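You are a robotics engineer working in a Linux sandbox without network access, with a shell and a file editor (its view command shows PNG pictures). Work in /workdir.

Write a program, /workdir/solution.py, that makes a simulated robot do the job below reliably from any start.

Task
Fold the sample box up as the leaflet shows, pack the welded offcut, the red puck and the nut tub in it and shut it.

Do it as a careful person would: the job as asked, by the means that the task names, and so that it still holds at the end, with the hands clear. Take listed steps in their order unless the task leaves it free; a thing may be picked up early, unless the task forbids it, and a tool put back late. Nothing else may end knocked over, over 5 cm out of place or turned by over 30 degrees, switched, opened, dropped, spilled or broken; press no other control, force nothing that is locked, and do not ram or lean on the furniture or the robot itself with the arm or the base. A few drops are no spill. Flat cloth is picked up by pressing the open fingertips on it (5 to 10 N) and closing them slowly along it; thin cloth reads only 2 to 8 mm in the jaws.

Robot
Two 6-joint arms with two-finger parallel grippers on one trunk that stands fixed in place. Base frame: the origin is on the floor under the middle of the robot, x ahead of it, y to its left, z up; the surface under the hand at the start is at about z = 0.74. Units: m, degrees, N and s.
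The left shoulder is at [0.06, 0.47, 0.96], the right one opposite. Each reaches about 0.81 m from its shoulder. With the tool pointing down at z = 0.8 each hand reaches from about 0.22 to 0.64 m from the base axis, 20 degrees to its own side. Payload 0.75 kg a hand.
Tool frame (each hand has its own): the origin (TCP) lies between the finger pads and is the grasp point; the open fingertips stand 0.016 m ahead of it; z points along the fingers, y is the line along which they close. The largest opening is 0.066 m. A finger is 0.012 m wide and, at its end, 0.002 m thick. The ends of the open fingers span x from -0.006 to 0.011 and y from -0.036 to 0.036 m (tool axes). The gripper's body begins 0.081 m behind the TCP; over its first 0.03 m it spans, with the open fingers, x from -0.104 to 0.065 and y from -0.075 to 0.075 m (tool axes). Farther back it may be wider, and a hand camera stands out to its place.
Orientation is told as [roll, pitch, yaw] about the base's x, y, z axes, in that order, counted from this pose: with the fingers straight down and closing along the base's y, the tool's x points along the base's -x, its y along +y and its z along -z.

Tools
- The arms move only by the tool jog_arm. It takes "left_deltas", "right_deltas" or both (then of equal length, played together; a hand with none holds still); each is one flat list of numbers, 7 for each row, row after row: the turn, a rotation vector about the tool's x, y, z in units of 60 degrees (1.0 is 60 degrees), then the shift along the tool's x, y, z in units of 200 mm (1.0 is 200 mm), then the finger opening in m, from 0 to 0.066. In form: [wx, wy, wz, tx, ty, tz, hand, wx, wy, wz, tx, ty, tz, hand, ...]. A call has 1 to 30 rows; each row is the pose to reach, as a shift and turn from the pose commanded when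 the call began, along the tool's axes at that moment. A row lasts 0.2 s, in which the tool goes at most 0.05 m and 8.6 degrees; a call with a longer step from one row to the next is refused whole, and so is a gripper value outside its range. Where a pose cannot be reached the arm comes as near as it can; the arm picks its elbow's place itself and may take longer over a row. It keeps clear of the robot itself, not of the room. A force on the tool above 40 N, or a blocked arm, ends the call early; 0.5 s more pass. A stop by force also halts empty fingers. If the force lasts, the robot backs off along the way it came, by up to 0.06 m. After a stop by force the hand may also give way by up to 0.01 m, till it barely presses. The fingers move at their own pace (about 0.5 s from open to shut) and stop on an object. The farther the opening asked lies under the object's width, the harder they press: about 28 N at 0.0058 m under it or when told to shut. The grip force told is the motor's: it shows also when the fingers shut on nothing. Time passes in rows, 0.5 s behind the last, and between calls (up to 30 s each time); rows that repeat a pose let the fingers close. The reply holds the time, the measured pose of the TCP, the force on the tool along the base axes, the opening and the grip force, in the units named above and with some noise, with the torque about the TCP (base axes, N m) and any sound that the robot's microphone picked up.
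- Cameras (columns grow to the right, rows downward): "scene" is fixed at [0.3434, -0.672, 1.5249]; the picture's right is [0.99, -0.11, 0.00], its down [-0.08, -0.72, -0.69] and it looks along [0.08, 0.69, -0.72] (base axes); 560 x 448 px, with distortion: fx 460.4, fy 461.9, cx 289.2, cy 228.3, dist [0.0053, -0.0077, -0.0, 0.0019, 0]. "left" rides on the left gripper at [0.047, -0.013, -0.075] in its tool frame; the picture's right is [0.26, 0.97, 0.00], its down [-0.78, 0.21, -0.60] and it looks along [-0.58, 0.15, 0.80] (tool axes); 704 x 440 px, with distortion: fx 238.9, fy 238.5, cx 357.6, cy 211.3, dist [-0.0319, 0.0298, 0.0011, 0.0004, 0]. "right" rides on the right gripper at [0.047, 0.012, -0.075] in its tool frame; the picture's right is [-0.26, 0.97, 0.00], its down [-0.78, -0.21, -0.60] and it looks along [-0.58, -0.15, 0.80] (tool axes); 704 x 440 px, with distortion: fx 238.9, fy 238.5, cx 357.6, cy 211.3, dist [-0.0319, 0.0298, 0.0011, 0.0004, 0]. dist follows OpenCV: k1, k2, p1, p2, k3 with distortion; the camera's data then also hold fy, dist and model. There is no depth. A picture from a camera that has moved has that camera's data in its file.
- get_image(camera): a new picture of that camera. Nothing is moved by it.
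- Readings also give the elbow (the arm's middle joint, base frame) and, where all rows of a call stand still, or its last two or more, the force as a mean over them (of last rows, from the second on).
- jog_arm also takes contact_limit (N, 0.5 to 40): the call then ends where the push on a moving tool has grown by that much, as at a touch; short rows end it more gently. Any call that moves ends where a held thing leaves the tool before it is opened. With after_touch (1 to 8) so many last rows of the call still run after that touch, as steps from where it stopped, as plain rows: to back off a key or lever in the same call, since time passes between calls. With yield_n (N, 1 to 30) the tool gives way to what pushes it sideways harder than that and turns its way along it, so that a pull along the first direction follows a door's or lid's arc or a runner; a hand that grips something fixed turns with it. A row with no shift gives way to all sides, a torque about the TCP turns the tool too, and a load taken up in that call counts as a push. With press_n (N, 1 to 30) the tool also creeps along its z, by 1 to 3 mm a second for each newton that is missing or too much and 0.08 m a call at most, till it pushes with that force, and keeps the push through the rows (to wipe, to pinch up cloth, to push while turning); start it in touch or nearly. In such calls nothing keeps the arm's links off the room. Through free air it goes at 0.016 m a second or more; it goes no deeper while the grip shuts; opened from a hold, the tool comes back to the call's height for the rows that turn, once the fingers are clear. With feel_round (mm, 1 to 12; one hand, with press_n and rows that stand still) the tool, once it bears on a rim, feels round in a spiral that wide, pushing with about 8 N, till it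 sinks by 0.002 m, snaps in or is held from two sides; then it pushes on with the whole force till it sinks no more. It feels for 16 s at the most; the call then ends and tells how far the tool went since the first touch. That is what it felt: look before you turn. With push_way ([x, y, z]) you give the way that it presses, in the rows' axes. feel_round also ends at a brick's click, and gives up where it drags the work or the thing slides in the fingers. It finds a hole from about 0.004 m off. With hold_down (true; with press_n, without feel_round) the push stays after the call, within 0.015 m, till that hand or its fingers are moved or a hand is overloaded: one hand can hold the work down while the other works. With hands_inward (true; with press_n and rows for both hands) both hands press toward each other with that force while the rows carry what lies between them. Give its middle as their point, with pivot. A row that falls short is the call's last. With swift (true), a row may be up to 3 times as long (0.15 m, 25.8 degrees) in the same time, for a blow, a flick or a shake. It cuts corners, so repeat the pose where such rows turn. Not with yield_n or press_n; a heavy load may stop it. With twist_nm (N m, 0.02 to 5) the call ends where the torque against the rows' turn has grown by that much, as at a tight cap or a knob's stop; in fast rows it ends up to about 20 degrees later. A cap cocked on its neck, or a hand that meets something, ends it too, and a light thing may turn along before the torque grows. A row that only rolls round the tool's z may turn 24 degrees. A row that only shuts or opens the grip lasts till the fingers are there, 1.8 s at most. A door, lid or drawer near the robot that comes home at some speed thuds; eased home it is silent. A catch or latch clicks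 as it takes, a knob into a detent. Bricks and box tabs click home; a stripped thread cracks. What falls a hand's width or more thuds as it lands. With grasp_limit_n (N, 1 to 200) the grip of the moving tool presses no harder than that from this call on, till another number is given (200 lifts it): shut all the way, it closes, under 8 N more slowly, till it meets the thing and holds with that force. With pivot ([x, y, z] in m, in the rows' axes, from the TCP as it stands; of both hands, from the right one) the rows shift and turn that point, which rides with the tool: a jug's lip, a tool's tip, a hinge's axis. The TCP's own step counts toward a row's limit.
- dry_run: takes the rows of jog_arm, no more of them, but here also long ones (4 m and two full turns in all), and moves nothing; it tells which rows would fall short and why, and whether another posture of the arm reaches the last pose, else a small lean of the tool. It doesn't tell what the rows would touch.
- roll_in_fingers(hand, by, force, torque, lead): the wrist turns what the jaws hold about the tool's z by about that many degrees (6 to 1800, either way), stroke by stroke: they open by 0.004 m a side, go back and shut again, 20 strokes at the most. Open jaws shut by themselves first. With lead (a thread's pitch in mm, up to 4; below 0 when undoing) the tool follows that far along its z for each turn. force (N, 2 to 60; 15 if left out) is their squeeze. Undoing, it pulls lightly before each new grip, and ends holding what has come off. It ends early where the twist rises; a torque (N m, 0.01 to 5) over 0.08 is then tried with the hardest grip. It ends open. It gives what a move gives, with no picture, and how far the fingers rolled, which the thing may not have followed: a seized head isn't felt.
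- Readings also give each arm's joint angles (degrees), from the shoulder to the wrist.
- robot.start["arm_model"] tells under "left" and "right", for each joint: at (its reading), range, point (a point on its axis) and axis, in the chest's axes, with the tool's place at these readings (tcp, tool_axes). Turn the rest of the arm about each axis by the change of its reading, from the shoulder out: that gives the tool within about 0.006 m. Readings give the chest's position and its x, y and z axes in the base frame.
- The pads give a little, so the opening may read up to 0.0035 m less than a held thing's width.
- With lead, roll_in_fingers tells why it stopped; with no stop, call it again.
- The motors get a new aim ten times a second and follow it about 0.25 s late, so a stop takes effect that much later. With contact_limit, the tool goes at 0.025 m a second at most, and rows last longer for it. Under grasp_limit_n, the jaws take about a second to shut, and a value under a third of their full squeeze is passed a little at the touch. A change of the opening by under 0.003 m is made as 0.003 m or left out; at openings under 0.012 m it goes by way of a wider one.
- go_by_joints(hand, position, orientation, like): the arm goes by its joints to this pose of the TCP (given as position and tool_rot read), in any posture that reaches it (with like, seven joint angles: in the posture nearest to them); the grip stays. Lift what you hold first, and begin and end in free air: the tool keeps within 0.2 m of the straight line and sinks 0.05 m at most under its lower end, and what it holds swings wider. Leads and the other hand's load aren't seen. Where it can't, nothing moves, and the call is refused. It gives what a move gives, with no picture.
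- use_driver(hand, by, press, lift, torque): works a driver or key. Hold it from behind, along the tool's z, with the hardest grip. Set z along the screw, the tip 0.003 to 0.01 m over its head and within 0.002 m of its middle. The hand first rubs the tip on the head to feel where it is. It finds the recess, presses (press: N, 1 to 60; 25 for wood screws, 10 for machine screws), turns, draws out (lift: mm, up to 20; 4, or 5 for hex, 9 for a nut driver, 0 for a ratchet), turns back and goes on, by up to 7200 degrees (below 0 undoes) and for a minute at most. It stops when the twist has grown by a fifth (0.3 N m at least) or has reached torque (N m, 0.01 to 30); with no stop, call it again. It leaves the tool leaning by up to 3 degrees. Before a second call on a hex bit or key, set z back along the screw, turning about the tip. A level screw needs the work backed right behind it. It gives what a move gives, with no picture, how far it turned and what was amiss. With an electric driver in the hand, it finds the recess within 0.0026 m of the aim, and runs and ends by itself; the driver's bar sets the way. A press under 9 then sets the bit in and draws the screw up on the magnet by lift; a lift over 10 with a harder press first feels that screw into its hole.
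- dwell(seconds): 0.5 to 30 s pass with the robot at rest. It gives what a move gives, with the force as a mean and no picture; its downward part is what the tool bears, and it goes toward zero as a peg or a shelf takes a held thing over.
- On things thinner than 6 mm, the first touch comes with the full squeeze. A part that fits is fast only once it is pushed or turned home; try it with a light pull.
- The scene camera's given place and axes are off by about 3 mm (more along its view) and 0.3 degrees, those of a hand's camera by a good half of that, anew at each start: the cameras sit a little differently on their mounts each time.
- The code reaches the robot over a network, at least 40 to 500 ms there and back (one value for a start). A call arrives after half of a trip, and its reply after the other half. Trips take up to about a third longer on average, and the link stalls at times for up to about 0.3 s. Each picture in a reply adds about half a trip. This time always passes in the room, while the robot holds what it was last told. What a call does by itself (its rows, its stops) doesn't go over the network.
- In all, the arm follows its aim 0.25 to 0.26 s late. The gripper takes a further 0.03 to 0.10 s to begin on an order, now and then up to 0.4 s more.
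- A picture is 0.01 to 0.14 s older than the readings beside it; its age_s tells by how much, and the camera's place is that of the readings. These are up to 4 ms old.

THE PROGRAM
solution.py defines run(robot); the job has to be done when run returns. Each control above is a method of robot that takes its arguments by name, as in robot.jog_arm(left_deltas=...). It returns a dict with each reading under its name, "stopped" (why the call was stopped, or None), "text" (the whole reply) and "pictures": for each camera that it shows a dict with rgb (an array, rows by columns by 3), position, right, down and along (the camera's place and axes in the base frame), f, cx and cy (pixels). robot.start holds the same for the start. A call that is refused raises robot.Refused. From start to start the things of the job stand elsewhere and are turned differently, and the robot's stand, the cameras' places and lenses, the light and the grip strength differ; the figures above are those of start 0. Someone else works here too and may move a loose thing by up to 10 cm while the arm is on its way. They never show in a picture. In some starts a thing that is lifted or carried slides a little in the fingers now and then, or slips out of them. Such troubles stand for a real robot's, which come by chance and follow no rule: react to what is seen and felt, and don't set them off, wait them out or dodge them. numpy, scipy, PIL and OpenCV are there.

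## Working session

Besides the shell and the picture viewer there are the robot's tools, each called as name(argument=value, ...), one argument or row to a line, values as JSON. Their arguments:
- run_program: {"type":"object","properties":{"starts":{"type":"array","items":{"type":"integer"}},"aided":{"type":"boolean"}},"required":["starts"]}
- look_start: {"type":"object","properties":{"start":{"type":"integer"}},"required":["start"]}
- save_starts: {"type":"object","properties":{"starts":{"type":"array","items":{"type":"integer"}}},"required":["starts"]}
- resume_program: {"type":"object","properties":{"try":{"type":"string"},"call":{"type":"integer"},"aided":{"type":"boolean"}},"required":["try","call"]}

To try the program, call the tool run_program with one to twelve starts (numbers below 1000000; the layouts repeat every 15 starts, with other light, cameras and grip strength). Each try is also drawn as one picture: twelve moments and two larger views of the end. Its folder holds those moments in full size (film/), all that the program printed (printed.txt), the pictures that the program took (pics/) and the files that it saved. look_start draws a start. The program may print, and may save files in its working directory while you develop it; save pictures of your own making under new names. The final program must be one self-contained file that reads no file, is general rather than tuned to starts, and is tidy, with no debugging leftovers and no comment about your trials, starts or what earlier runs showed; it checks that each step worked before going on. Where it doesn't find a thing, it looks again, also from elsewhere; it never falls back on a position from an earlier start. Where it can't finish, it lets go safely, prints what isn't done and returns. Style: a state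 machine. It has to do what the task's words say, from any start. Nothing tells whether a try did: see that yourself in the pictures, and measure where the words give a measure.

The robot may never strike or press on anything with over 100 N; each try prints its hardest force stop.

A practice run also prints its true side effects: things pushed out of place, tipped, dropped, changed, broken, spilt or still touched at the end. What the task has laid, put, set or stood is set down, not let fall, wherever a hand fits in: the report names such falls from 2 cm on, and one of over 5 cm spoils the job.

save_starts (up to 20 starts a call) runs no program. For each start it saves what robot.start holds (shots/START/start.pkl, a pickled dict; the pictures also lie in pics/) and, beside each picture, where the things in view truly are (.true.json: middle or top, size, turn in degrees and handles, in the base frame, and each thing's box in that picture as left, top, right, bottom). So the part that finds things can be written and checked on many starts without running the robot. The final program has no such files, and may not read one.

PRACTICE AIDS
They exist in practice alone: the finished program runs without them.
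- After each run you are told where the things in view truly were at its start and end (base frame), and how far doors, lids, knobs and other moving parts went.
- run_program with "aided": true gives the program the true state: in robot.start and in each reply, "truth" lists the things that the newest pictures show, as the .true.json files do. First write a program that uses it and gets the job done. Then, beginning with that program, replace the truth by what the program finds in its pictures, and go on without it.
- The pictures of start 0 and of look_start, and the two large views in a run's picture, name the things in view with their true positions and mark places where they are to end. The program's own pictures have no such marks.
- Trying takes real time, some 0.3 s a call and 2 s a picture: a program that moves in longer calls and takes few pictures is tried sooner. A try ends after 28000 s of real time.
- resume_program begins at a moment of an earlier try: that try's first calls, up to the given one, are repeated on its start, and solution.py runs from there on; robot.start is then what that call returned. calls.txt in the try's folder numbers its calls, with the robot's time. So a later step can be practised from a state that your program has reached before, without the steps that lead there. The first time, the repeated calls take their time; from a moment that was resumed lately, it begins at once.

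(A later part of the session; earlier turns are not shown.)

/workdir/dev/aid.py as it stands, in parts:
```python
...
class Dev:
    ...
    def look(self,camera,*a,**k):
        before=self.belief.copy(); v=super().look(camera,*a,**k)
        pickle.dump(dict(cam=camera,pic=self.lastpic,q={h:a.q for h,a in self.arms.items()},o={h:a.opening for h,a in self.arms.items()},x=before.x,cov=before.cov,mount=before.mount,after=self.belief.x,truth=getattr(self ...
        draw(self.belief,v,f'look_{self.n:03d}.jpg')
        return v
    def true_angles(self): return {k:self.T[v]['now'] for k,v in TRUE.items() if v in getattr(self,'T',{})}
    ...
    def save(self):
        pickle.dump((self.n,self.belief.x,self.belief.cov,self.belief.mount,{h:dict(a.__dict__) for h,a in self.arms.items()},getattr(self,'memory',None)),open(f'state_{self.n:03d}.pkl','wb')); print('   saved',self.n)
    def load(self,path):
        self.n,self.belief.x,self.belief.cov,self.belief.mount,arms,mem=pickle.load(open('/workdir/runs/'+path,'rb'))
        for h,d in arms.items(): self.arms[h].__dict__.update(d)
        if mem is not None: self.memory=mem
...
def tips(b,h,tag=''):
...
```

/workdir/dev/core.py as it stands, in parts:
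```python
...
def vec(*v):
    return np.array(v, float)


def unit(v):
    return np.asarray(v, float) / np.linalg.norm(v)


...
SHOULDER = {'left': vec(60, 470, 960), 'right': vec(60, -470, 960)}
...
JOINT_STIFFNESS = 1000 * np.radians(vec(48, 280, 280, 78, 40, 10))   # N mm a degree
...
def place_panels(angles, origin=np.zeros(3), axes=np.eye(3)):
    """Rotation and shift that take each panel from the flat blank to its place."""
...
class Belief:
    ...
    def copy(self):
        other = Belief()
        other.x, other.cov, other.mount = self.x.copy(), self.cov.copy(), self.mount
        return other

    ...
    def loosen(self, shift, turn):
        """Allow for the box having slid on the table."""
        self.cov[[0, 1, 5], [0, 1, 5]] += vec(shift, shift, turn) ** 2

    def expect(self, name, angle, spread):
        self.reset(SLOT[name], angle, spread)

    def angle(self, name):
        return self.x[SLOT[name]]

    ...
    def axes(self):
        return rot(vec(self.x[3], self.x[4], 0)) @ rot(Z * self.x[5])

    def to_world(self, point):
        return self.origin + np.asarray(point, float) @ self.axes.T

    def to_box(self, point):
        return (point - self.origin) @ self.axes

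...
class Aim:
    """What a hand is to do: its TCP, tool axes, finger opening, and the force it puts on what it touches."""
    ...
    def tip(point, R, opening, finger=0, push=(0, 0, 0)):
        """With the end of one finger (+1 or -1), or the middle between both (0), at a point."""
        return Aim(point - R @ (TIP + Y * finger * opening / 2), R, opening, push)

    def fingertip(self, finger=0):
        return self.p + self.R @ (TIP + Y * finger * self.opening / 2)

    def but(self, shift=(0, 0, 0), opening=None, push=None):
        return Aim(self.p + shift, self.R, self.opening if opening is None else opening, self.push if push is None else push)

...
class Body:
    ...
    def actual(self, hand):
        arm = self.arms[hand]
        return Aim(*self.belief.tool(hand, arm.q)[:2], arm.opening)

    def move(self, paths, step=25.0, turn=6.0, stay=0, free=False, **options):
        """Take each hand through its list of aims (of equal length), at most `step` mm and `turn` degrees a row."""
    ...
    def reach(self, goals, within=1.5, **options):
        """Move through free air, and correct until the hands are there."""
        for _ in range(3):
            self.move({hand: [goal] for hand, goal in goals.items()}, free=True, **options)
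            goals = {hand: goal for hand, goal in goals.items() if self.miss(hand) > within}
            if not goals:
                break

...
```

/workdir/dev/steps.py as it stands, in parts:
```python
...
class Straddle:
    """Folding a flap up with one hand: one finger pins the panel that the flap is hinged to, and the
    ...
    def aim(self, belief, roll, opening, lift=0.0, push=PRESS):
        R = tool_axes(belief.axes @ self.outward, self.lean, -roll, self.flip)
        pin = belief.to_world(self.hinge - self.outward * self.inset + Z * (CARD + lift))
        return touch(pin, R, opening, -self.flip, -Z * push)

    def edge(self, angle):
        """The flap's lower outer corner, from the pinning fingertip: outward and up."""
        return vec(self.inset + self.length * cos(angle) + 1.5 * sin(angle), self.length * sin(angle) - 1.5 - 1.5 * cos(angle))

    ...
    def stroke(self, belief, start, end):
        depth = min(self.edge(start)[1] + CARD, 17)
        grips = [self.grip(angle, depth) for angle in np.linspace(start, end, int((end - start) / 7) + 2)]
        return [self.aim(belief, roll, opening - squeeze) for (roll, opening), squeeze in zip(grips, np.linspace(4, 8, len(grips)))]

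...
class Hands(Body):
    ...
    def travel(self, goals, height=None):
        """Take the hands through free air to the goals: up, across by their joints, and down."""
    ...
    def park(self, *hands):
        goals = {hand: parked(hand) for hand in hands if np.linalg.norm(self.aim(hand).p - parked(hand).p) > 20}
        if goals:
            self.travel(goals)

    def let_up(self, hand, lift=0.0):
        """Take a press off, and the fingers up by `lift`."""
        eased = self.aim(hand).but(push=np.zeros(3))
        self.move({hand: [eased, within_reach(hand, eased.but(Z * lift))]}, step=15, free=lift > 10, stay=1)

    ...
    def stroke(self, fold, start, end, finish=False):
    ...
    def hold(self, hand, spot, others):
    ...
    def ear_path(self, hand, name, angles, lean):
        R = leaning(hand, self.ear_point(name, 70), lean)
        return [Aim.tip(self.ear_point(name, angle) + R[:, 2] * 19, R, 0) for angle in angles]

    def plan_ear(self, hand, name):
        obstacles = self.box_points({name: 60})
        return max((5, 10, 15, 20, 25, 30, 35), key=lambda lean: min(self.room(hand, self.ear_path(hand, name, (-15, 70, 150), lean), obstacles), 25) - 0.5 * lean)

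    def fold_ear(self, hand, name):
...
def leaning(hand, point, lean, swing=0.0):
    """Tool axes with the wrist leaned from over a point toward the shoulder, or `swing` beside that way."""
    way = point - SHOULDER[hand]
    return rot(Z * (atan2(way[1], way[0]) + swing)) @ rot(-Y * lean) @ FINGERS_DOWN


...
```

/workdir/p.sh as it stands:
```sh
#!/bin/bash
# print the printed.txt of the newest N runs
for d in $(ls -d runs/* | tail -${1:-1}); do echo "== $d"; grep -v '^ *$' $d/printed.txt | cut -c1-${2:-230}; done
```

View /workdir/v/a.png

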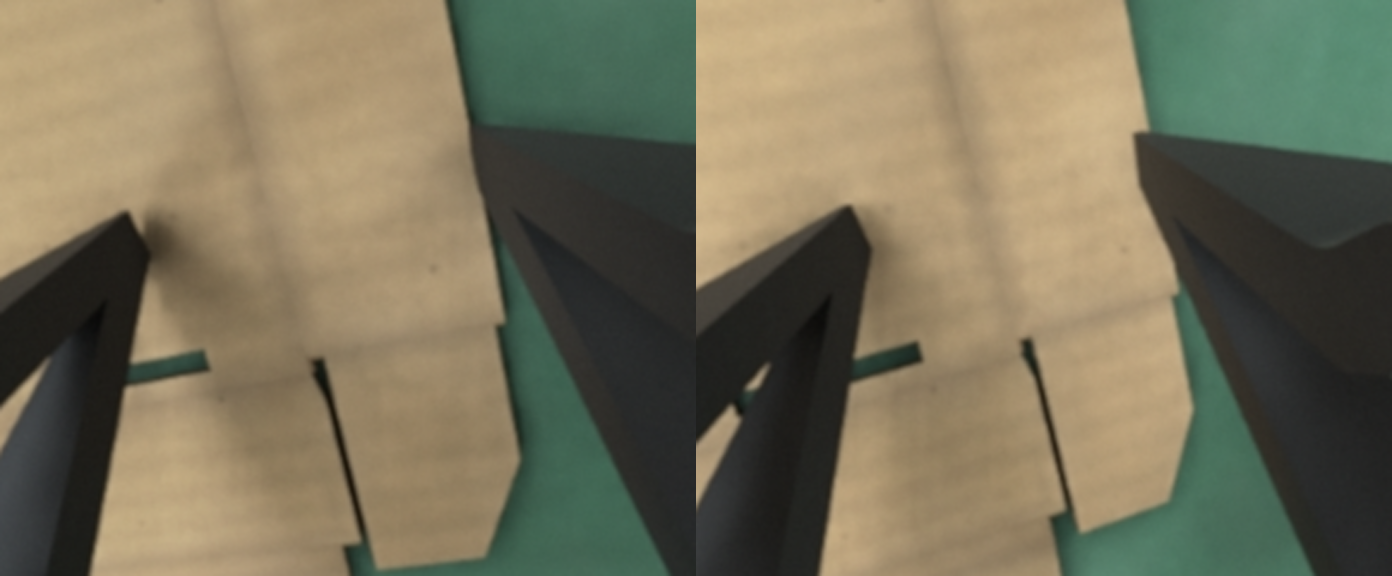

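```bash
cd /workdir; cat > solution.py <<'EOF'
import sys; sys.path.insert(0,'/workdir/dev')
from aid import *
from steps import *
class D(Dev,Hands): pass
def run(robot):
    try: job(robot)
    except Trouble as e: print('TROUBLE',e)
    print(' '*3000)
def job(robot):
    b=D(robot); b.load('025_start13/state_027.pkl'); B=b.belief
    s=1; n=('side',s)
    for inset,grip,level in ((24.5,5,-1),(24.5,22,-1),(8,12,-1.3)):
        print('==',inset,grip,level)
        f=Straddle('right',vec(84,-25,0),X,37,-25,1); h=f.hand; f.inset=inset; w=inset+37+4.5
        b.let_up(h,15); b.look(h)
        b.reach({h:f.aim(B,level,w,8,0)},stay=2,grasp_limit_n=200)
        b.move({h:[f.aim(B,level,w,0,0),f.aim(B,level,w)]},step=4,stay=1); B.loosen(1,.5); b.look(h)
        tips(b,h,'pinned')
        path=f.stroke(B,0,30)
        b.move({h:path[:1]},turn=4,step=5,stay=5,grasp_limit_n=grip); tips(b,h,'grip')
        for a in path[1:]:
            b.move({h:[a]},turn=4,step=5); tips(b,h,'roll')
        b.move({h:[path[-1].but(opening=66)]}); B.loosen(2,1)
EOF
```

```text
(no output)
```

resume_program(
  try="025_start13",
  call=27,
  aided=true,
)

```text
start 13: the program ran to its end; ended at 94 s after 42 calls; force stops 0; side effects: labbox is still touched; picture: runs/027_start13/film.png
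truly, at the start (base frame, m): sample box middle [0.418, -0.005, 0.741], turned -11.0 degrees; welded offcut middle [0.452, -0.307, 0.751], turned 140.0 degrees; sample box inside top [0.418, -0.003, 0.743], turned -11.0 degrees; red puck middle [0.405, -0.23, 0.75], turned -86.0 degrees; nut tub middle [0.454, 0.294, 0.753], turned -41.0 degrees; sample box left back ear middle [0.333, 0.091, 0.741], turned to 0.0 degrees (shut 90.0, open 0.0); sample box left lid wing middle [0.357, 0.163, 0.741], turned to 0.0 degrees (shut 90.0, open 0.0); sample box left side middle [0.317, 0.015, 0.741], turned to 0.0 degrees (shut 90.0, open 0.0); sample box back wall middle [0.433, 0.071, 0.741], turned to -0.0 degrees (shut 90.0, open 0.0); sample box inner wall middle [0.394, -0.124, 0.741], turned to 0.0 degrees (shut 90.0, open 0.0); sample box lid middle [0.447, 0.142, 0.741], turned to -0.0 degrees (shut 90.0, open 0.0); sample box wall top middle [0.398, -0.103, 0.741], turned to -0.0 degrees (shut 90.0, open 0.0); sample box front wall middle [0.402, -0.081, 0.741], turned to -0.0 degrees (shut 90.0, open 0.0); sample box lid flap middle [0.461, 0.209, 0.741], turned to 0.0 degrees (shut 90.0, open 0.0); sample box left front ear middle [0.302, -0.062, 0.741], turned to 0.0 degrees (shut 90.0, open 0.0); sample box right front ear middle [0.503, -0.102, 0.741], turned to -0.0 degrees (shut 90.0, open 0.0)
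truly, at the end (base frame, m): sample box middle [0.406, -0.008, 0.741], turned -15.0 degrees; welded offcut middle [0.452, -0.307, 0.751], turned 140.0 degrees; sample box inside top [0.406, -0.007, 0.743], turned -15.0 degrees; nut tub middle [0.454, 0.294, 0.753], turned -41.0 degrees; sample box right side middle [0.505, -0.034, 0.742], turned to 0.2 degrees (shut 90.0, open 0.0); sample box right front ear middle [0.485, -0.11, 0.742], turned to 0.0 degrees (shut 90.0, open 0.0); sample box front wall middle [0.386, -0.083, 0.742], turned to 0.0 degrees (shut 90.0, open 0.0); sample box right back ear middle [0.525, 0.04, 0.742], turned to 0.0 degrees (shut 90.0, open 0.0); sample box wall top middle [0.381, -0.104, 0.742], turned to 0.0 degrees (shut 90.0, open 0.0); sample box inner wall middle [0.375, -0.125, 0.742], turned to 0.0 degrees (shut 90.0, open 0.0); sample box back wall middle [0.426, 0.067, 0.742], turned to 0.0 degrees (shut 90.0, open 0.0); sample box right lid wing middle [0.535, 0.116, 0.742], turned to 0.0 degrees (shut 90.0, open 0.0); sample box left side middle [0.32, 0.015, 0.759], turned to 73.7 degrees (shut 90.0, open 0.0); sample box left front ear middle [0.3, -0.061, 0.759], turned to -0.1 degrees (shut 90.0, open 0.0); sample box lid middle [0.445, 0.137, 0.742], turned to -0.0 degrees (shut 90.0, open 0.0); sample box left back ear middle [0.34, 0.089, 0.759], turned to -0.1 degrees (shut 90.0, open 0.0)
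truly, parts that move: sample box left back ear turns from 90 (shut) to 0 (open) degrees: 0 at the start, -0.1 to 0 on the way, -0.1 at the end; sample box left lid wing turns from 90 (shut) to 0 (open) degrees: 0 at the start, 0 to 0 on the way, 0 at the end; sample box left side turns from 90 (shut) to 0 (open) degrees: 0 at the start, 0 to 73.9 on the way, 73.7 at the end; sample box back wall turns from 90 (shut) to 0 (open) degrees: -0 at the start, -0 to -0 on the way, 0 at the end; sample box inner wall turns from 90 (shut) to 0 (open) degrees: 0 at the start, 0 to 0 on the way, 0 at the end; sample box lid turns from 90 (shut) to 0 (open) degrees: -0 at the start, -0 to -0 on the way, -0 at the end; sample box wall top turns from 90 (shut) to 0 (open) degrees: -0 at the start, -0 to -0 on the way, 0 at the end; sample box front wall turns from 90 (shut) to 0 (open) degrees: -0 at the start, -0 to -0 on the way, 0 at the end
```

```bash
cd /workdir; ./p.sh
```

```text
== runs/027_start13
== 24.5 5 -1
[34] pinned [ 59.  -26.    3.2] [124.7 -27.1   0.7] o=65.8/66.0 g=0.1 F [ 4.3  6.5 13.7] S-=74 [417, -6, 741] -12.0
[35] grip [ 59.5 -26.2   3.1] [120.4 -27.1   0.7] o=61.0/57.7 g=6.3 F [11.1 14.8 11.2] S-=74 [417, -6, 741] -12.0
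[36] roll [ 59.5 -26.3   3.1] [120.3 -27.3   2. ] o=60.8/56.7 g=6.7 F [12.9 14.2 11.6] S+=2 S-=74 [416, -6, 741] -12.0
[37] roll [ 59.4 -26.7   2.8] [119.7 -27.7   5.7] o=60.4/55.6 g=4.6 F [12.4 14.8  9.1] S+=8 S-=74 [416, -6, 741] -12.0
[38] roll [ 59.2 -27.1   2.7] [113.4 -28.1   8.9] o=54.5/54.4 g=0.1 F [ 6.9  8.  13.6] S-=74 [416, -6, 741] -12.0
[39] roll [ 59.1 -27.1   2.7] [112.6 -28.6  11.9] o=54.2/53.0 g=0.0 F [10.9 13.4 12.8] S-=74 [416, -6, 741] -12.0
[40] roll [ 59.  -27.5   2.6] [108.  -28.3  14.8] o=50.3/51.4 g=0.0 F [ 9.7 12.2 13.7] S-=74 [416, -6, 741] -12.0
== 24.5 22 -1
[48] pinned [ 60.5 -25.6   3.2] [125.8 -27.1   0.9] o=65.4/66.0 g=0.0 F [ 5.3  7.5 11. ] S-=74 [414, -7, 741] -12.0
[49] grip [ 60.4 -25.8   2.8] [120.2 -26.9   0.6] o=59.8/57.7 g=4.9 F [12.2 14.5 10.7] S-=74 [414, -7, 741] -12.0
[50] roll [ 60.4 -25.8   2.9] [120.2 -26.8   2.3] o=59.8/56.7 g=9.5 F [12.9 15.2 10.8] S+=3 S-=74 [414, -7, 741] -12.0
[51] roll [ 61.  -27.3   2.9] [118.6 -28.5   5.8] o=57.7/55.6 g=7.1 F [11.2 12.8 12.6] S+=7 S-=74 [413, -7, 741] -13.0
[52] roll [ 61.  -28.1   2.7] [114.6 -29.3   8.8] o=54.0/54.4 g=0.0 F [10.9 12.1 12.7] S-=74 [413, -7, 741] -13.0
[53] roll [ 60.6 -28.3   2.5] [113.6 -29.6  12. ] o=53.8/53.0 g=0.0 F [12.6 15.6 11.9] S-=74 [413, -7, 741] -13.0
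[54] roll [ 60.8 -28.3   2.7] [109.  -29.5  14.8] o=49.6/51.4 g=0.0 F [10.5 14.  12.4] S-=74 [413, -7, 741] -13.0
== 8 12 -1.3
[62] pinned [ 76.5 -25.1   3.2] [124.9 -25.9   0.9] o=48.4/49.5 g=0.1 F [ 5.7  7.5 11.2] S-=74 [411, -8, 742] -13.0
[63] grip [ 76.3 -25.4   3.1] [120.1 -26.1   1.3] o=43.8/41.3 g=8.5 F [13.1 16.2  9.8] S-=74 [410, -8, 741] -13.0
[64] roll [ 77.  -26.8   3.1] [118.6 -27.4   2.7] o=41.6/40.2 g=5.1 F [11.9 13.5 11.3] S+=2 S-=74 [409, -8, 741] -14.0
[65] roll [ 76.8 -27.1   3.2] [118.  -27.7   6.4] o=41.4/39.2 g=4.7 F [13.1 15.1 10.2] S+=7 S-=74 [409, -8, 741] -14.0
[66] roll [ 76.8 -27.7   2.6] [113.9 -28.5   8.8] o=37.6/38.1 g=0.0 F [10.  12.4 12.2] S-=74 [408, -8, 742] -14.0
[67] roll [ 76.8 -27.9   2.3] [113.1 -28.5  11.9] o=37.4/36.9 g=0.0 F [10.1 14.1 13.1] S-=74 [408, -8, 742] -14.0
[68] roll [ 76.9 -28.1   2.4] [112.  -29.   15.7] o=37.2/35.7 g=0.1 F [ 9.6 14.  12.6] S-=74 [408, -8, 742] -14.0
```

```bash
cd /workdir; cat > solution.py <<'EOF'
import sys; sys.path.insert(0,'/workdir/dev')
from aid import *
from steps import *
class D(Dev,Hands): pass
def run(robot):
    try: job(robot)
    except Trouble as e: print('TROUBLE',e)
    print(' '*3000)
def job(robot):
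    b=D(robot); b.load('025_start13/state_027.pkl'); B=b.belief
    f=Straddle('right',vec(84,-10,0),X,37,-25,1); h=f.hand; f.inset=45
    sg=1
    for N in (12,19,26):
        print('==',N)
        b.let_up(h,15); B.loosen(5,2); b.look(h)
        b.reach({h:f.aim(B,5,66,8,0)},stay=2,grasp_limit_n=200)
        a=f.aim(B,5,66,0,N); t=sg*unit(np.cross(Z,a.p-SHOULDER[h])); sg=-sg
        b.move({h:[f.aim(B,5,66,0,0),a]},step=4,stay=1); tips(b,h,'pinned'); q0=b.arms[h].q.copy(); p0=b.actual(h).fingertip(-1)
        for T in (2,4,6,8,10):
            b.move({h:[a.but(push=-Z*N+t*T)]},stay=1); arm=b.arms[h]; d=(b.actual(h).fingertip(-1)-p0)@t
            tips(b,h,f'T={T} real {abs(arm.sent[0]-arm.q[0])*JOINT_STIFFNESS[0]/np.linalg.norm((a.p-SHOULDER[h])[:2]):.1f} slid {d:.1f}')
            if d>8: break
        b.move({h:[a]},stay=1)
EOF
```

```text
(no output)
```

resume_program(
  try="025_start13",
  call=27,
  aided=true,
)

```text
start 13: the program ran to its end; ended at 86 s after 34 calls; force stops 0; side effects: labbox is still touched; picture: runs/028_start13/film.png
truly, at the start (base frame, m): sample box middle [0.418, -0.005, 0.741], turned -11.0 degrees; welded offcut middle [0.452, -0.307, 0.751], turned 140.0 degrees; sample box inside top [0.418, -0.003, 0.743], turned -11.0 degrees; red puck middle [0.405, -0.23, 0.75], turned -86.0 degrees; nut tub middle [0.454, 0.294, 0.753], turned -41.0 degrees; sample box left back ear middle [0.333, 0.091, 0.741], turned to 0.0 degrees (shut 90.0, open 0.0); sample box left lid wing middle [0.357, 0.163, 0.741], turned to 0.0 degrees (shut 90.0, open 0.0); sample box left side middle [0.317, 0.015, 0.741], turned to 0.0 degrees (shut 90.0, open 0.0); sample box back wall middle [0.433, 0.071, 0.741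], turned to -0.0 degrees (shut 90.0, open 0.0); sample box inner wall middle [0.394, -0.124, 0.741], turned to 0.0 degrees (shut 90.0, open 0.0); sample box lid middle [0.447, 0.142, 0.741], turned to -0.0 degrees (shut 90.0, open 0.0); sample box wall top middle [0.398, -0.103, 0.741], turned to -0.0 degrees (shut 90.0, open 0.0); sample box front wall middle [0.402, -0.081, 0.741], turned to -0.0 degrees (shut 90.0, open 0.0); sample box lid flap middle [0.461, 0.209, 0.741], turned to 0.0 degrees (shut 90.0, open 0.0); sample box left front ear middle [0.302, -0.062, 0.741], turned to 0.0 degrees (shut 90.0, open 0.0); sample box right front ear middle [0.503, -0.102, 0.741], turned to -0.0 degrees (shut 90.0, open 0.0)
truly, at the end (base frame, m): sample box middle [0.404, -0.002, 0.741], turned -12.0 degrees; welded offcut middle [0.452, -0.307, 0.751], turned 140.0 degrees; sample box inside top [0.404, 0.0, 0.743], turned -12.0 degrees; nut tub middle [0.454, 0.294, 0.753], turned -41.0 degrees; sample box right side middle [0.504, -0.023, 0.742], turned to 0.1 degrees (shut 90.0, open 0.0); sample box right front ear middle [0.487, -0.1, 0.742], turned to 0.0 degrees (shut 90.0, open 0.0); sample box front wall middle [0.387, -0.078, 0.742], turned to 0.0 degrees (shut 90.0, open 0.0); sample box right back ear middle [0.52, 0.052, 0.742], turned to 0.0 degrees (shut 90.0, open 0.0); sample box wall top middle [0.383, -0.099, 0.742], turned to 0.0 degrees (shut 90.0, open 0.0); sample box back wall middle [0.42, 0.074, 0.742], turned to 0.1 degrees (shut 90.0, open 0.0); sample box inner wall middle [0.378, -0.12, 0.742], turned to 0.0 degrees (shut 90.0, open 0.0); sample box left side middle [0.317, 0.017, 0.759], turned to 73.7 degrees (shut 90.0, open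 0.0); sample box left front ear middle [0.3, -0.06, 0.759], turned to -0.1 degrees (shut 90.0, open 0.0); sample box right lid wing middle [0.527, 0.128, 0.742], turned to 0.0 degrees (shut 90.0, open 0.0); sample box lid middle [0.436, 0.145, 0.742], turned to -0.1 degrees (shut 90.0, open 0.0); sample box left back ear middle [0.333, 0.092, 0.759], turned to -0.1 degrees (shut 90.0, open 0.0)
truly, parts that move: sample box left back ear turns from 90 (shut) to 0 (open) degrees: 0 at the start, -0.1 to 0 on the way, -0.1 at the end; sample box left lid wing turns from 90 (shut) to 0 (open) degrees: 0 at the start, 0 to 0 on the way, 0 at the end; sample box left side turns from 90 (shut) to 0 (open) degrees: 0 at the start, 0 to 73.9 on the way, 73.7 at the end; sample box back wall turns from 90 (shut) to 0 (open) degrees: -0 at the start, -0 to 0.1 on the way, 0.1 at the end; sample box inner wall turns from 90 (shut) to 0 (open) degrees: 0 at the start, 0 to 0 on the way, 0 at the end; sample box lid turns from 90 (shut) to 0 (open) degrees: -0 at the start, -0.1 to -0 on the way, -0.1 at the end; sample box wall top turns from 90 (shut) to 0 (open) degrees: -0 at the start, -0 to -0 on the way, 0 at the end; sample box front wall turns from 90 (shut) to 0 (open) degrees: -0 at the start, -0 to -0 on the way, 0 at the end
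```

```bash
cd /workdir; ./p.sh
```

```text
== runs/028_start13
== 12
[32] pinned [ 39.8 -11.8   3.1] [105.  -13.    8.1] o=65.4/66.0 g=0.1 F [0.1 0.5 8.8] S-=74 [416, -6, 741] -12.0
[33] T=2 real 2.3 slid 0.1 [ 39.8 -11.7   3. ] [104.6 -12.9   7.9] o=65.0/66.0 g=0.0 F [ 2.9 -1.5  8.8] S-=74 [416, -6, 741] -12.0
[34] T=4 real 4.2 slid 1.8 [ 37.8 -11.7   3.1] [102.6 -12.1   8. ] o=65.0/66.0 g=0.0 F [7.7 1.  8.6] S-=74 [415, -6, 741] -12.0
[35] T=6 real 5.7 slid 5.4 [ 33.9 -11.1   3. ] [ 98.6 -10.7   7.7] o=64.9/66.0 g=0.0 F [ 3.1 -9.6 14.9] S-=74 [413, -5, 741] -12.0
[36] T=8 real 6.1 slid 17.2 [22.8 -6.4  3.1] [87.6 -4.1  7.9] o=65.0/66.0 g=0.0 F [ 9.6 -2.7 13.8] S-=74 [407, 0, 741] -12.0
== 19
[43] pinned [ 37.8 -12.5   2.8] [103.  -14.1   6.4] o=65.3/66.0 g=0.0 F [ 5.9  7.5 10.9] S-=74 [405, 1, 741] -12.0
[44] T=2 real 1.4 slid 0.1 [ 37.7 -12.8   2.9] [103.4 -14.5   6.3] o=65.8/66.0 g=0.1 F [-2.6  1.8 11.4] S-=74 [405, 1, 741] -12.0
[45] T=4 real 3.4 slid 0.6 [ 38.2 -13.    2.8] [104.  -15.8   5.8] o=66.0/66.0 g=0.1 F [-6.2  0.5 14.3] S-=74 [405, 1, 741] -12.0
[46] T=6 real 5.2 slid 0.7 [ 38.2 -13.2   2.9] [104.1 -16.3   5.5] o=66.0/66.0 g=0.0 F [-9.4  1.7 14. ] S-=74 [405, 1, 741] -12.0
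[47] T=8 real 7.0 slid 2.0 [ 38.9 -14.6   2.8] [104.8 -17.7   5.3] o=66.0/66.0 g=0.2 F [-12.9   2.1  14.5] S-=74 [406, 0, 741] -12.0
[48] T=10 real 8.7 slid 4.7 [ 41.3 -15.9   2.8] [107.2 -19.2   5.5] o=66.0/66.0 g=0.3 F [-9.6  5.3 16.9] S-=74 [407, -1, 741] -12.0
== 26
[55] pinned [ 37.1 -11.6   2.6] [101.9 -14.6   5.1] o=65.0/66.0 g=0.0 F [-2.5 -2.8 18.5] S-=74 [407, -2, 741] -12.0
[56] T=2 real 2.4 slid 0.2 [ 37.  -11.4   2.5] [101.8 -14.4   5. ] o=64.9/66.0 g=0.1 F [ 6.5  4.5 18.3] S-=74 [407, -2, 741] -12.0
[57] T=4 real 4.3 slid 0.3 [ 36.9 -11.3   2.5] [101.4 -14.2   5.1] o=64.6/66.0 g=0.1 F [ 7.  -0.2 19. ] S-=74 [407, -2, 741] -12.0
[58] T=6 real 6.3 slid 0.7 [ 36.7 -11.    2.7] [100.7 -13.6   5.3] o=64.1/66.0 g=0.1 F [12.3  4.4 17.8] S-=74 [407, -2, 741] -12.0
[59] T=8 real 8.1 slid 0.9 [ 36.5 -10.8   2.6] [100.1 -12.9   5.6] o=63.7/66.0 g=0.0 F [17.9  6.6 18.3] S-=74 [406, -2, 741] -12.0
[60] T=10 real 9.8 slid 3.7 [ 33.1 -11.    2.5] [ 96.6 -11.9   5.5] o=63.6/66.0 g=0.0 F [15.2 -2.7 18.7] S-=74 [404, -2, 741] -12.0
```

```bash
cd /workdir
cat > solution.py <<'EOF'
import sys; sys.path.insert(0,'/workdir/dev')
from aid import *
from steps import *
class D(Dev,Hands): pass
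def run(robot):
    try: job(robot)
    except Trouble as e: print('TROUBLE',e)
    print(' '*3000)
def job(robot):
    b=D(robot); b.load('021_start13/state_021.pkl'); B=b.belief
    h='right'; n=('front ear',-1)
    b.park(h)
    b.hold('left',vec(0,30,0),b.ear_path(h,n,(-15,70,150),b.plan_ear(h,n))); b.save()
    R=leaning(h,B.to_world([-90,-25,30]),10)
    P=lambda x,z=28: Aim.tip(B.to_world([x,-30,z]),R,0)
    b.travel({h:P(-115,70)}); b.look(h); b.reach({h:P(-112)})
    for x in (-104,-94,-84,-74,-64,-54):
        b.move({h:[P(x)]},step=5,stay=1); arm=b.arms[h]; a=b.actual(h)
        r=(a.fingertip()-SHOULDER[h]); t=unit(np.cross(Z,r))
        tips(b,h,f'x={x} T={(arm.sent[0]-arm.q[0])*JOINT_STIFFNESS[0]/np.linalg.norm(r[:2]):.2f} t={t@B.axes}')
    b.move({h:[P(-112),P(-112,70)]},free=True); tips(b,h,'off')
    b.fold_ear(h,n); b.save()
EOF
```

```text
(no output)
```

resume_program(
  try="021_start13",
  call=21,
  aided=true,
)

```text
start 13: the program ran to its end; ended at 78 s after 26 calls; force stops 0; side effects: labbox is still touched; picture: runs/029_start13/film.png
truly, at the start (base frame, m): sample box middle [0.418, -0.005, 0.741], turned -11.0 degrees; welded offcut middle [0.452, -0.307, 0.751], turned 140.0 degrees; sample box inside top [0.418, -0.003, 0.743], turned -11.0 degrees; red puck middle [0.405, -0.23, 0.75], turned -86.0 degrees; nut tub middle [0.454, 0.294, 0.753], turned -41.0 degrees; sample box left back ear middle [0.333, 0.091, 0.741], turned to 0.0 degrees (shut 90.0, open 0.0); sample box left lid wing middle [0.357, 0.163, 0.741], turned to 0.0 degrees (shut 90.0, open 0.0); sample box left side middle [0.317, 0.015, 0.741], turned to 0.0 degrees (shut 90.0, open 0.0); sample box back wall middle [0.433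, 0.071, 0.741], turned to -0.0 degrees (shut 90.0, open 0.0); sample box inner wall middle [0.394, -0.124, 0.741], turned to 0.0 degrees (shut 90.0, open 0.0); sample box lid middle [0.447, 0.142, 0.741], turned to -0.0 degrees (shut 90.0, open 0.0); sample box wall top middle [0.398, -0.103, 0.741], turned to -0.0 degrees (shut 90.0, open 0.0); sample box front wall middle [0.402, -0.081, 0.741], turned to -0.0 degrees (shut 90.0, open 0.0); sample box lid flap middle [0.461, 0.209, 0.741], turned to 0.0 degrees (shut 90.0, open 0.0); sample box left front ear middle [0.302, -0.062, 0.741], turned to 0.0 degrees (shut 90.0, open 0.0); sample box right front ear middle [0.503, -0.102, 0.741], turned to -0.0 degrees (shut 90.0, open 0.0)
truly, at the end (base frame, m): sample box middle [0.418, -0.005, 0.741], turned -12.0 degrees; welded offcut middle [0.452, -0.307, 0.751], turned 140.0 degrees; sample box inside top [0.418, -0.003, 0.743], turned -12.0 degrees; red puck middle [0.405, -0.23, 0.75], turned -86.0 degrees; nut tub middle [0.454, 0.294, 0.753], turned -41.0 degrees; sample box back wall middle [0.433, 0.071, 0.742], turned to 0.1 degrees (shut 90.0, open 0.0); sample box left front ear middle [0.315, -0.064, 0.759], turned to -1.2 degrees (shut 90.0, open 0.0); sample box left side middle [0.332, 0.013, 0.76], turned to 77.4 degrees (shut 90.0, open 0.0); sample box left back ear middle [0.346, 0.088, 0.759], turned to -2.1 degrees (shut 90.0, open 0.0); sample box right back ear middle [0.533, 0.05, 0.742], turned to 1.4 degrees (shut 90.0, open 0.0); sample box front wall middle [0.402, -0.081, 0.742], turned to 0.8 degrees (shut 90.0, open 0.0); sample box right side middle [0.518, -0.025, 0.742], turned to 0.1 degrees (shut 90.0, open 0.0); sample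 box lid middle [0.448, 0.143, 0.742], turned to -0.0 degrees (shut 90.0, open 0.0); sample box wall top middle [0.398, -0.102, 0.742], turned to 1.2 degrees (shut 90.0, open 0.0); sample box inner wall middle [0.394, -0.123, 0.743], turned to 1.3 degrees (shut 90.0, open 0.0); sample box right lid wing middle [0.539, 0.126, 0.742], turned to 0.0 degrees (shut 90.0, open 0.0)
truly, parts that move: sample box left back ear turns from 90 (shut) to 0 (open) degrees: 0 at the start, -10.6 to 0 on the way, -2.1 at the end; sample box left lid wing turns from 90 (shut) to 0 (open) degrees: 0 at the start, 0 to 0 on the way, 0 at the end; sample box left side turns from 90 (shut) to 0 (open) degrees: 0 at the start, 0 to 138.5 on the way, 77.4 at the end; sample box back wall turns from 90 (shut) to 0 (open) degrees: -0 at the start, -0 to 1.5 on the way, 0.1 at the end; sample box inner wall turns from 90 (shut) to 0 (open) degrees: 0 at the start, 0 to 2.5 on the way, 1.3 at the end; sample box lid turns from 90 (shut) to 0 (open) degrees: -0 at the start, -0 to -0 on the way, -0 at the end; sample box wall top turns from 90 (shut) to 0 (open) degrees: -0 at the start, -0 to 2 on the way, 1.2 at the end; sample box front wall turns from 90 (shut) to 0 (open) degrees: -0 at the start, -6 to 0.8 on the way, 0.8 at the end
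```

```bash
cd /workdir; ./p.sh
```

```text
== runs/029_start13
[27] hold -22: S-=74(74) box[417, -5, 741] -12 t0 est[417.1  -4.  -11.7] | l err[4.4 0.2 0.9] r[ 0.4 -0.   1.2] o=66.0 F[ 4.9 -1.3 17.7]
   saved 27
[33] x=-104 T=-0.48 t=[-1.   0.3  0. ] [-105.   -29.3   27.2] [-105.   -29.3   27.1] o=0.0/0.0 g=23.1 F [ -3.8 -14.4   2.7] S-=74 [417, -5, 741] -12.0
[34] x=-94 T=-0.87 t=[-1.   0.3  0. ] [-97.4 -28.7  27.9] [-97.4 -28.7  27.9] o=0.0/0.0 g=23.0 F [ -5.6 -15.7   4.6] S-=80 [417, -5, 741] -12.0
[35] x=-84 T=-0.86 t=[-0.9  0.3  0. ] [-87.6 -28.6  28.4] [-87.6 -28.6  28.4] o=0.0/0.0 g=23.0 F [ -5.7 -15.9   4. ] S-=95 [417, -5, 741] -12.0
[36] x=-74 T=-1.13 t=[-0.9  0.3  0. ] [-80.3 -28.6  27. ] [-80.3 -28.6  27. ] o=0.0/0.0 g=22.6 F [ -6.  -14.9   3.8] S-=107 [417, -5, 741] -12.0
[37] x=-64 T=-1.83 t=[-0.9  0.3  0. ] [-74.3 -27.5  26.5] [-74.3 -27.5  26.6] o=0.0/0.0 g=23.0 F [ -9.5 -13.6   2.4] S-=118 [417, -5, 741] -12.0
[38] x=-54 T=-1.83 t=[-0.9  0.4  0. ] [-64.2 -26.   27.8] [-64.2 -26.   27.8] o=0.0/0.0 g=23.4 F [ -8.1 -14.4   3.3] S-=131 BE-=-5 [417, -5, 741] -12.0
[39] off [-113.3  -29.4   71.3] [-113.3  -29.4   71.3] o=0.0/0.0 g=23.2 F [-0.6 -0.2 -7. ] S-=74 BE-=-2 [417, -5, 741] -12.0
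[42] ear lean 5: S-=74(74) BE-=-2(-0) box[417, -5, 741] -12 t0 est[417.3  -4.6 -11.5] | r err[-1.  -0.7  0.8] r[-0.3 -0.   0.1] o=0.0 F[0.2 2.8 4.9]
[43] pushed: front=-6 top=2 inner=2 back=2 BE+=1 S-=115 FE-=16 BE-=-2 box[417, -5, 743] -12 t2 | r err[-8.4 -3.4 -2.9] r[-1.   0.7  0.8] o=0.0 F[-11.4 -24.4   8.7]
[44] pushed: top=1 inner=1 BE+=1 S-=137 FE-=-5 BE-=-8 box[418, -5, 741] -12 t0 | r err[-0.9  3.8  2.1] r[ 0.5 -0.4  0.3] o=0.0 F[ -7.9 -18.1   5.1]
[45] pushed: top=1 inner=1 BE+=1 S-=138 FE-=-9 BE-=-11 box[418, -5, 741] -12 t0 | r err[4.6 0.8 2.1] r[ 0.3 -0.1 -0.3] o=0.0 F[ -8.1 -18.7   6.2]
[47] ear: top=1(-0) inner=1(-0) BE+=1(-0) S-=77(77) FE-=-1(73) BE-=-2(-0) box[418, -5, 741] -12 t0 est[416.9  -4.8 -11.5] | r err[-1.7  0.5  0.3] r[-0.1 -0.1  0.5] o=0.0 F[ 4.7 12.9 -5.5]
   saved 47
```

```bash
cd /workdir
cat > solution.py <<'EOF'
import sys; sys.path.insert(0,'/workdir/dev')
from aid import *
from steps import *
class D(Dev,Hands): pass
def run(robot):
    try: job(robot)
    except Trouble as e: print('TROUBLE',e)
    print(' '*3000)
def trace(b,f,n,tag):
    B=b.belief; h=f.hand; a=b.actual(h); th=b.true_angles().get(n,np.nan)
    R,t=place_panels({n:th},B.origin,B.axes)[n]
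    c=(np.array([(x,0,0) for x in (-4.8,4.8)])@a.R.T+a.fingertip(f.flip)-t)@R
    print(b.n,tag,f'th={th:.1f} est {B.angle(n):.1f}','B in flap',c[c[:,2].argmin()].round(2),'A',B.to_box(a.fingertip(-f.flip)),f'o={a.opening:.1f} g={b.arms[h].grip}','box',B.x[[0,1,2,5]])
def job(robot):
    b=D(robot); b.load('025_start13/state_027.pkl'); B=b.belief
    s=1; n=('side',s)
    f=Straddle('right',vec(84,-25,0),X,37,-25,1); h=f.hand
    b.move({h:[f.aim(B,-1,56,0,24)]},stay=5,grasp_limit_n=9); B.loosen(1,.5); b.look(h); trace(b,f,n,'grip')
    for r in np.arange(1,18,1.5):
        b.move({h:[f.aim(B0 if r>1 else (B0:=B.copy()),r,56,0,24).but(opening=56)]}); B.loosen(.5,.3); B.expect(n,b.true_angles()[n],1); b.look(h); trace(b,f,n,f'roll {r}')
        if b.arms[h].grip<1: break
EOF
```

```text
(no output)
```

resume_program(
  try="025_start13",
  call=27,
  aided=true,
)

```text
start 13: the program ran to its end; ended at 55 s after 16 calls; force stops 0; side effects: labbox is still touched; picture: runs/030_start13/film.png
truly, at the start (base frame, m): sample box middle [0.418, -0.005, 0.741], turned -11.0 degrees; welded offcut middle [0.452, -0.307, 0.751], turned 140.0 degrees; sample box inside top [0.418, -0.003, 0.743], turned -11.0 degrees; red puck middle [0.405, -0.23, 0.75], turned -86.0 degrees; nut tub middle [0.454, 0.294, 0.753], turned -41.0 degrees; sample box left back ear middle [0.333, 0.091, 0.741], turned to 0.0 degrees (shut 90.0, open 0.0); sample box left lid wing middle [0.357, 0.163, 0.741], turned to 0.0 degrees (shut 90.0, open 0.0); sample box left side middle [0.317, 0.015, 0.741], turned to 0.0 degrees (shut 90.0, open 0.0); sample box back wall middle [0.433, 0.071, 0.741], turned to -0.0 degrees (shut 90.0, open 0.0); sample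 box inner wall middle [0.394, -0.124, 0.741], turned to 0.0 degrees (shut 90.0, open 0.0); sample box lid middle [0.447, 0.142, 0.741], turned to -0.0 degrees (shut 90.0, open 0.0); sample box wall top middle [0.398, -0.103, 0.741], turned to -0.0 degrees (shut 90.0, open 0.0); sample box front wall middle [0.402, -0.081, 0.741], turned to -0.0 degrees (shut 90.0, open 0.0); sample box lid flap middle [0.461, 0.209, 0.741], turned to 0.0 degrees (shut 90.0, open 0.0); sample box left front ear middle [0.302, -0.062, 0.741], turned to 0.0 degrees (shut 90.0, open 0.0); sample box right front ear middle [0.503, -0.102, 0.741], turned to -0.0 degrees (shut 90.0, open 0.0)
truly, at the end (base frame, m): sample box middle [0.414, -0.007, 0.741], turned -13.0 degrees; welded offcut middle [0.452, -0.307, 0.751], turned 140.0 degrees; sample box inside top [0.414, -0.006, 0.743], turned -13.0 degrees; nut tub middle [0.454, 0.294, 0.753], turned -41.0 degrees; sample box right side middle [0.514, -0.03, 0.741], turned to -0.0 degrees (shut 90.0, open 0.0); sample box right front ear middle [0.496, -0.107, 0.742], turned to 0.0 degrees (shut 90.0, open 0.0); sample box front wall middle [0.396, -0.083, 0.742], turned to 0.0 degrees (shut 90.0, open 0.0); sample box wall top middle [0.391, -0.104, 0.742], turned to 0.0 degrees (shut 90.0, open 0.0); sample box right back ear middle [0.531, 0.045, 0.742], turned to 0.0 degrees (shut 90.0, open 0.0); sample box inner wall middle [0.386, -0.125, 0.742], turned to 0.0 degrees (shut 90.0, open 0.0); sample box back wall middle [0.431, 0.069, 0.741], turned to -0.0 degrees (shut 90.0, open 0.0); sample box left side middle [0.327, 0.013, 0.759], turned to 73.8 degrees (shut 90.0, open 0.0); sample box left front ear middle [0.309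, -0.063, 0.759], turned to -0.1 degrees (shut 90.0, open 0.0); sample box right lid wing middle [0.539, 0.121, 0.742], turned to 0.0 degrees (shut 90.0, open 0.0); sample box lid middle [0.448, 0.139, 0.742], turned to 0.0 degrees (shut 90.0, open 0.0); sample box left back ear middle [0.344, 0.088, 0.759], turned to -0.1 degrees (shut 90.0, open 0.0)
truly, parts that move: sample box left back ear turns from 90 (shut) to 0 (open) degrees: 0 at the start, -0.1 to 0 on the way, -0.1 at the end; sample box left lid wing turns from 90 (shut) to 0 (open) degrees: 0 at the start, 0 to 0 on the way, 0 at the end; sample box left side turns from 90 (shut) to 0 (open) degrees: 0 at the start, 0 to 73.9 on the way, 73.8 at the end; sample box back wall turns from 90 (shut) to 0 (open) degrees: -0 at the start, -0 to -0 on the way, -0 at the end; sample box inner wall turns from 90 (shut) to 0 (open) degrees: 0 at the start, 0 to 0 on the way, 0 at the end; sample box lid turns from 90 (shut) to 0 (open) degrees: -0 at the start, -0 to -0 on the way, 0 at the end; sample box wall top turns from 90 (shut) to 0 (open) degrees: -0 at the start, -0 to -0 on the way, 0 at the end; sample box front wall turns from 90 (shut) to 0 (open) degrees: -0 at the start, -0 to -0 on the way, 0 at the end
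```

```bash
cd /workdir; ./p.sh
```

```text
== runs/030_start13
29 grip th=-0.0 est 0.0 B in flap [120.2 -30.1   0.9] A [ 58.2 -25.1   5.2] o=62.2 g=8.9 box [414.2  -4.6 740.  -12. ]
31 roll 1.0 th=2.2 est 2.4 B in flap [120.  -30.5   1.1] A [ 58.9 -25.5   5.3] o=61.2 g=6.0 box [413.4  -4.8 740.  -12.5]
33 roll 2.5 th=3.9 est 4.2 B in flap [120.3 -30.5   1.2] A [ 59.2 -25.6   5.2] o=61.0 g=5.1 box [412.9  -4.9 740.  -12.6]
35 roll 4.0 th=6.5 est 6.9 B in flap [120.2 -30.7   0.9] A [ 59.4 -25.8   4.8] o=60.7 g=8.7 box [412.7  -5.  740.  -12.7]
37 roll 5.5 th=8.8 est 9.1 B in flap [120.2 -30.7   0.8] A [ 59.4 -25.7   4.8] o=60.5 g=7.9 box [412.5  -5.  740.  -12.8]
39 roll 7.0 th=10.7 est 11.0 B in flap [120.2 -30.6   0.9] A [ 59.4 -25.6   4.7] o=60.4 g=7.7 box [412.4  -5.1 740.  -12.8]
41 roll 8.5 th=12.6 est 12.8 B in flap [120.2 -30.5   1.1] A [ 59.4 -25.6   4.9] o=60.2 g=7.8 box [412.5  -5.3 740.  -12.9]
43 roll 10.0 th=-0.0 est 0.1 B in flap [114.8 -30.6   9.6] A [ 59.6 -25.9   4.7] o=55.4 g=0.0 box [412.   -5.6 740.  -13. ]
```

```bash
cd /workdir; cat > solution.py <<'EOF'
import sys; sys.path.insert(0,'/workdir/dev')
from aid import *
from steps import *
class D(Dev,Hands): pass
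def run(robot):
    try: job(robot)
    except Trouble as e: print('TROUBLE',e)
    print(' '*3000)
def trace(b,f,n,tag):
    B=b.belief; h=f.hand; a=b.actual(h); th=b.true_angles().get(n,np.nan)
    R,t=place_panels({n:th},B.origin,B.axes)[n]
    c=(np.array([(x,0,0) for x in (-4.8,4.8)])@a.R.T+a.fingertip(f.flip)-t)@R
    print(b.n,tag,f'th={th:.1f} est {B.angle(n):.1f}','B in flap',c[c[:,2].argmin()].round(2),'A',B.to_box(a.fingertip(-f.flip)),f'o={a.opening:.1f} g={b.arms[h].grip}','box',B.x[[0,1,2,5]],b.arms[h].force)
def job(robot):
    b=D(robot); b.load('025_start13/state_027.pkl'); B=b.belief
    s=1; n=('side',s); B0=B.copy()
    f=Straddle('right',vec(84,-25,0),X,37,-25,1); h=f.hand
    push=-Z*27-B.axes@X*5
    b.move({h:[f.aim(B0,-1,59,0,27)]},stay=4,grasp_limit_n=16); trace(b,f,n,'grip')
    b.move({h:[f.aim(B0,-1,59).but(opening=55,push=push)]},stay=3); B.loosen(1,.5); b.look(h); trace(b,f,n,'grip')
    for r in np.arange(2,30,3):
        b.move({h:[f.aim(B0,r,59).but(opening=55-r/5,push=push)]}); B.loosen(.5,.3); B.expect(n,b.true_angles()[n],1); b.look(h); trace(b,f,n,f'roll {r}')
        if b.arms[h].grip<1: break
EOF
```

```text
(no output)
```

resume_program(
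  try="025_start13",
  call=27,
  aided=true,
)

```text
start 13: the program ran to its end; ended at 53 s after 11 calls; force stops 0; side effects: labbox is still touched; picture: runs/031_start13/film.png
truly, at the start (base frame, m): sample box middle [0.418, -0.005, 0.741], turned -11.0 degrees; welded offcut middle [0.452, -0.307, 0.751], turned 140.0 degrees; sample box inside top [0.418, -0.003, 0.743], turned -11.0 degrees; red puck middle [0.405, -0.23, 0.75], turned -86.0 degrees; nut tub middle [0.454, 0.294, 0.753], turned -41.0 degrees; sample box left back ear middle [0.333, 0.091, 0.741], turned to 0.0 degrees (shut 90.0, open 0.0); sample box left lid wing middle [0.357, 0.163, 0.741], turned to 0.0 degrees (shut 90.0, open 0.0); sample box left side middle [0.317, 0.015, 0.741], turned to 0.0 degrees (shut 90.0, open 0.0); sample box back wall middle [0.433, 0.071, 0.741], turned to -0.0 degrees (shut 90.0, open 0.0); sample box inner wall middle [0.394, -0.124, 0.741], turned to 0.0 degrees (shut 90.0, open 0.0); sample box lid middle [0.447, 0.142, 0.741], turned to -0.0 degrees (shut 90.0, open 0.0); sample box wall top middle [0.398, -0.103, 0.741], turned to -0.0 degrees (shut 90.0, open 0.0); sample box front wall middle [0.402, -0.081, 0.741], turned to -0.0 degrees (shut 90.0, open 0.0); sample box lid flap middle [0.461, 0.209, 0.741], turned to 0.0 degrees (shut 90.0, open 0.0); sample box left front ear middle [0.302, -0.062, 0.741], turned to 0.0 degrees (shut 90.0, open 0.0); sample box right front ear middle [0.503, -0.102, 0.741], turned to -0.0 degrees (shut 90.0, open 0.0)
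truly, at the end (base frame, m): sample box middle [0.411, -0.006, 0.741], turned -13.0 degrees; welded offcut middle [0.452, -0.307, 0.751], turned 140.0 degrees; sample box inside top [0.411, -0.004, 0.743], turned -13.0 degrees; nut tub middle [0.454, 0.294, 0.753], turned -41.0 degrees; sample box right side middle [0.511, -0.029, 0.741], turned to -0.0 degrees (shut 90.0, open 0.0); sample box right front ear middle [0.492, -0.106, 0.742], turned to 0.0 degrees (shut 90.0, open 0.0); sample box front wall middle [0.393, -0.082, 0.742], turned to 0.0 degrees (shut 90.0, open 0.0); sample box wall top middle [0.388, -0.103, 0.742], turned to 0.0 degrees (shut 90.0, open 0.0); sample box right back ear middle [0.528, 0.046, 0.742], turned to 0.0 degrees (shut 90.0, open 0.0); sample box inner wall middle [0.383, -0.124, 0.742], turned to 0.0 degrees (shut 90.0, open 0.0); sample box back wall middle [0.428, 0.07, 0.742], turned to 0.0 degrees (shut 90.0, open 0.0); sample box left side middle [0.324, 0.014, 0.759], turned to 73.8 degrees (shut 90.0, open 0.0); sample box left front ear middle [0.306, -0.062, 0.759], turned to -0.1 degrees (shut 90.0, open 0.0); sample box right lid wing middle [0.536, 0.121, 0.742], turned to 0.0 degrees (shut 90.0, open 0.0); sample box lid middle [0.445, 0.14, 0.742], turned to 0.0 degrees (shut 90.0, open 0.0); sample box left back ear middle [0.341, 0.089, 0.759], turned to -0.1 degrees (shut 90.0, open 0.0)
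truly, parts that move: sample box left back ear turns from 90 (shut) to 0 (open) degrees: 0 at the start, -0.1 to 0 on the way, -0.1 at the end; sample box left lid wing turns from 90 (shut) to 0 (open) degrees: 0 at the start, 0 to 0 on the way, 0 at the end; sample box left side turns from 90 (shut) to 0 (open) degrees: 0 at the start, 0 to 73.9 on the way, 73.8 at the end; sample box back wall turns from 90 (shut) to 0 (open) degrees: -0 at the start, -0 to 0.1 on the way, 0 at the end; sample box inner wall turns from 90 (shut) to 0 (open) degrees: 0 at the start, 0 to 0 on the way, 0 at the end; sample box lid turns from 90 (shut) to 0 (open) degrees: -0 at the start, -0 to -0 on the way, 0 at the end; sample box wall top turns from 90 (shut) to 0 (open) degrees: -0 at the start, -0 to -0 on the way, 0 at the end; sample box front wall turns from 90 (shut) to 0 (open) degrees: -0 at the start, -0 to -0 on the way, 0 at the end
```

```bash
cd /workdir; ./p.sh
```

```text
== runs/031_start13
28 grip th=0.0 est 0.0 B in flap [120.1 -30.4   0.9] A [ 58.3 -25.3   5.2] o=62.0 g=9.4 box [415.1  -4.  740.  -11.7] [20.2 15.3 17.1]
30 grip th=-0.0 est 0.0 B in flap [120.  -30.2   0.7] A [ 60.9 -26.1   5.1] o=59.2 g=9.5 box [412.7  -4.1 740.  -12.3] [19.8  9.  17. ]
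32 roll 2 th=2.2 est 2.2 B in flap [119.4 -30.4   1.2] A [ 62.3 -26.5   5. ] o=57.0 g=9.0 box [410.9  -4.  740.  -12.8] [25.5 11.1 17.6]
34 roll 5 th=6.6 est 6.8 B in flap [120.  -30.4   0.9] A [ 62.9 -26.6   4.7] o=56.9 g=8.7 box [410.4  -3.8 740.  -13. ] [25.1 12.1 17.7]
36 roll 8 th=9.6 est 9.9 B in flap [119.9 -30.4   1.4] A [ 63.2 -26.8   4.6] o=56.2 g=6.3 box [409.5  -3.7 740.  -13.2] [24.  11.8 19. ]
38 roll 11 th=-0.0 est -0.0 B in flap [115.5 -30.4   9.8] A [ 63.4 -26.7   4.6] o=52.3 g=0.0 box [409.2  -3.8 740.  -13.1] [21.   9.1 21.3]
```

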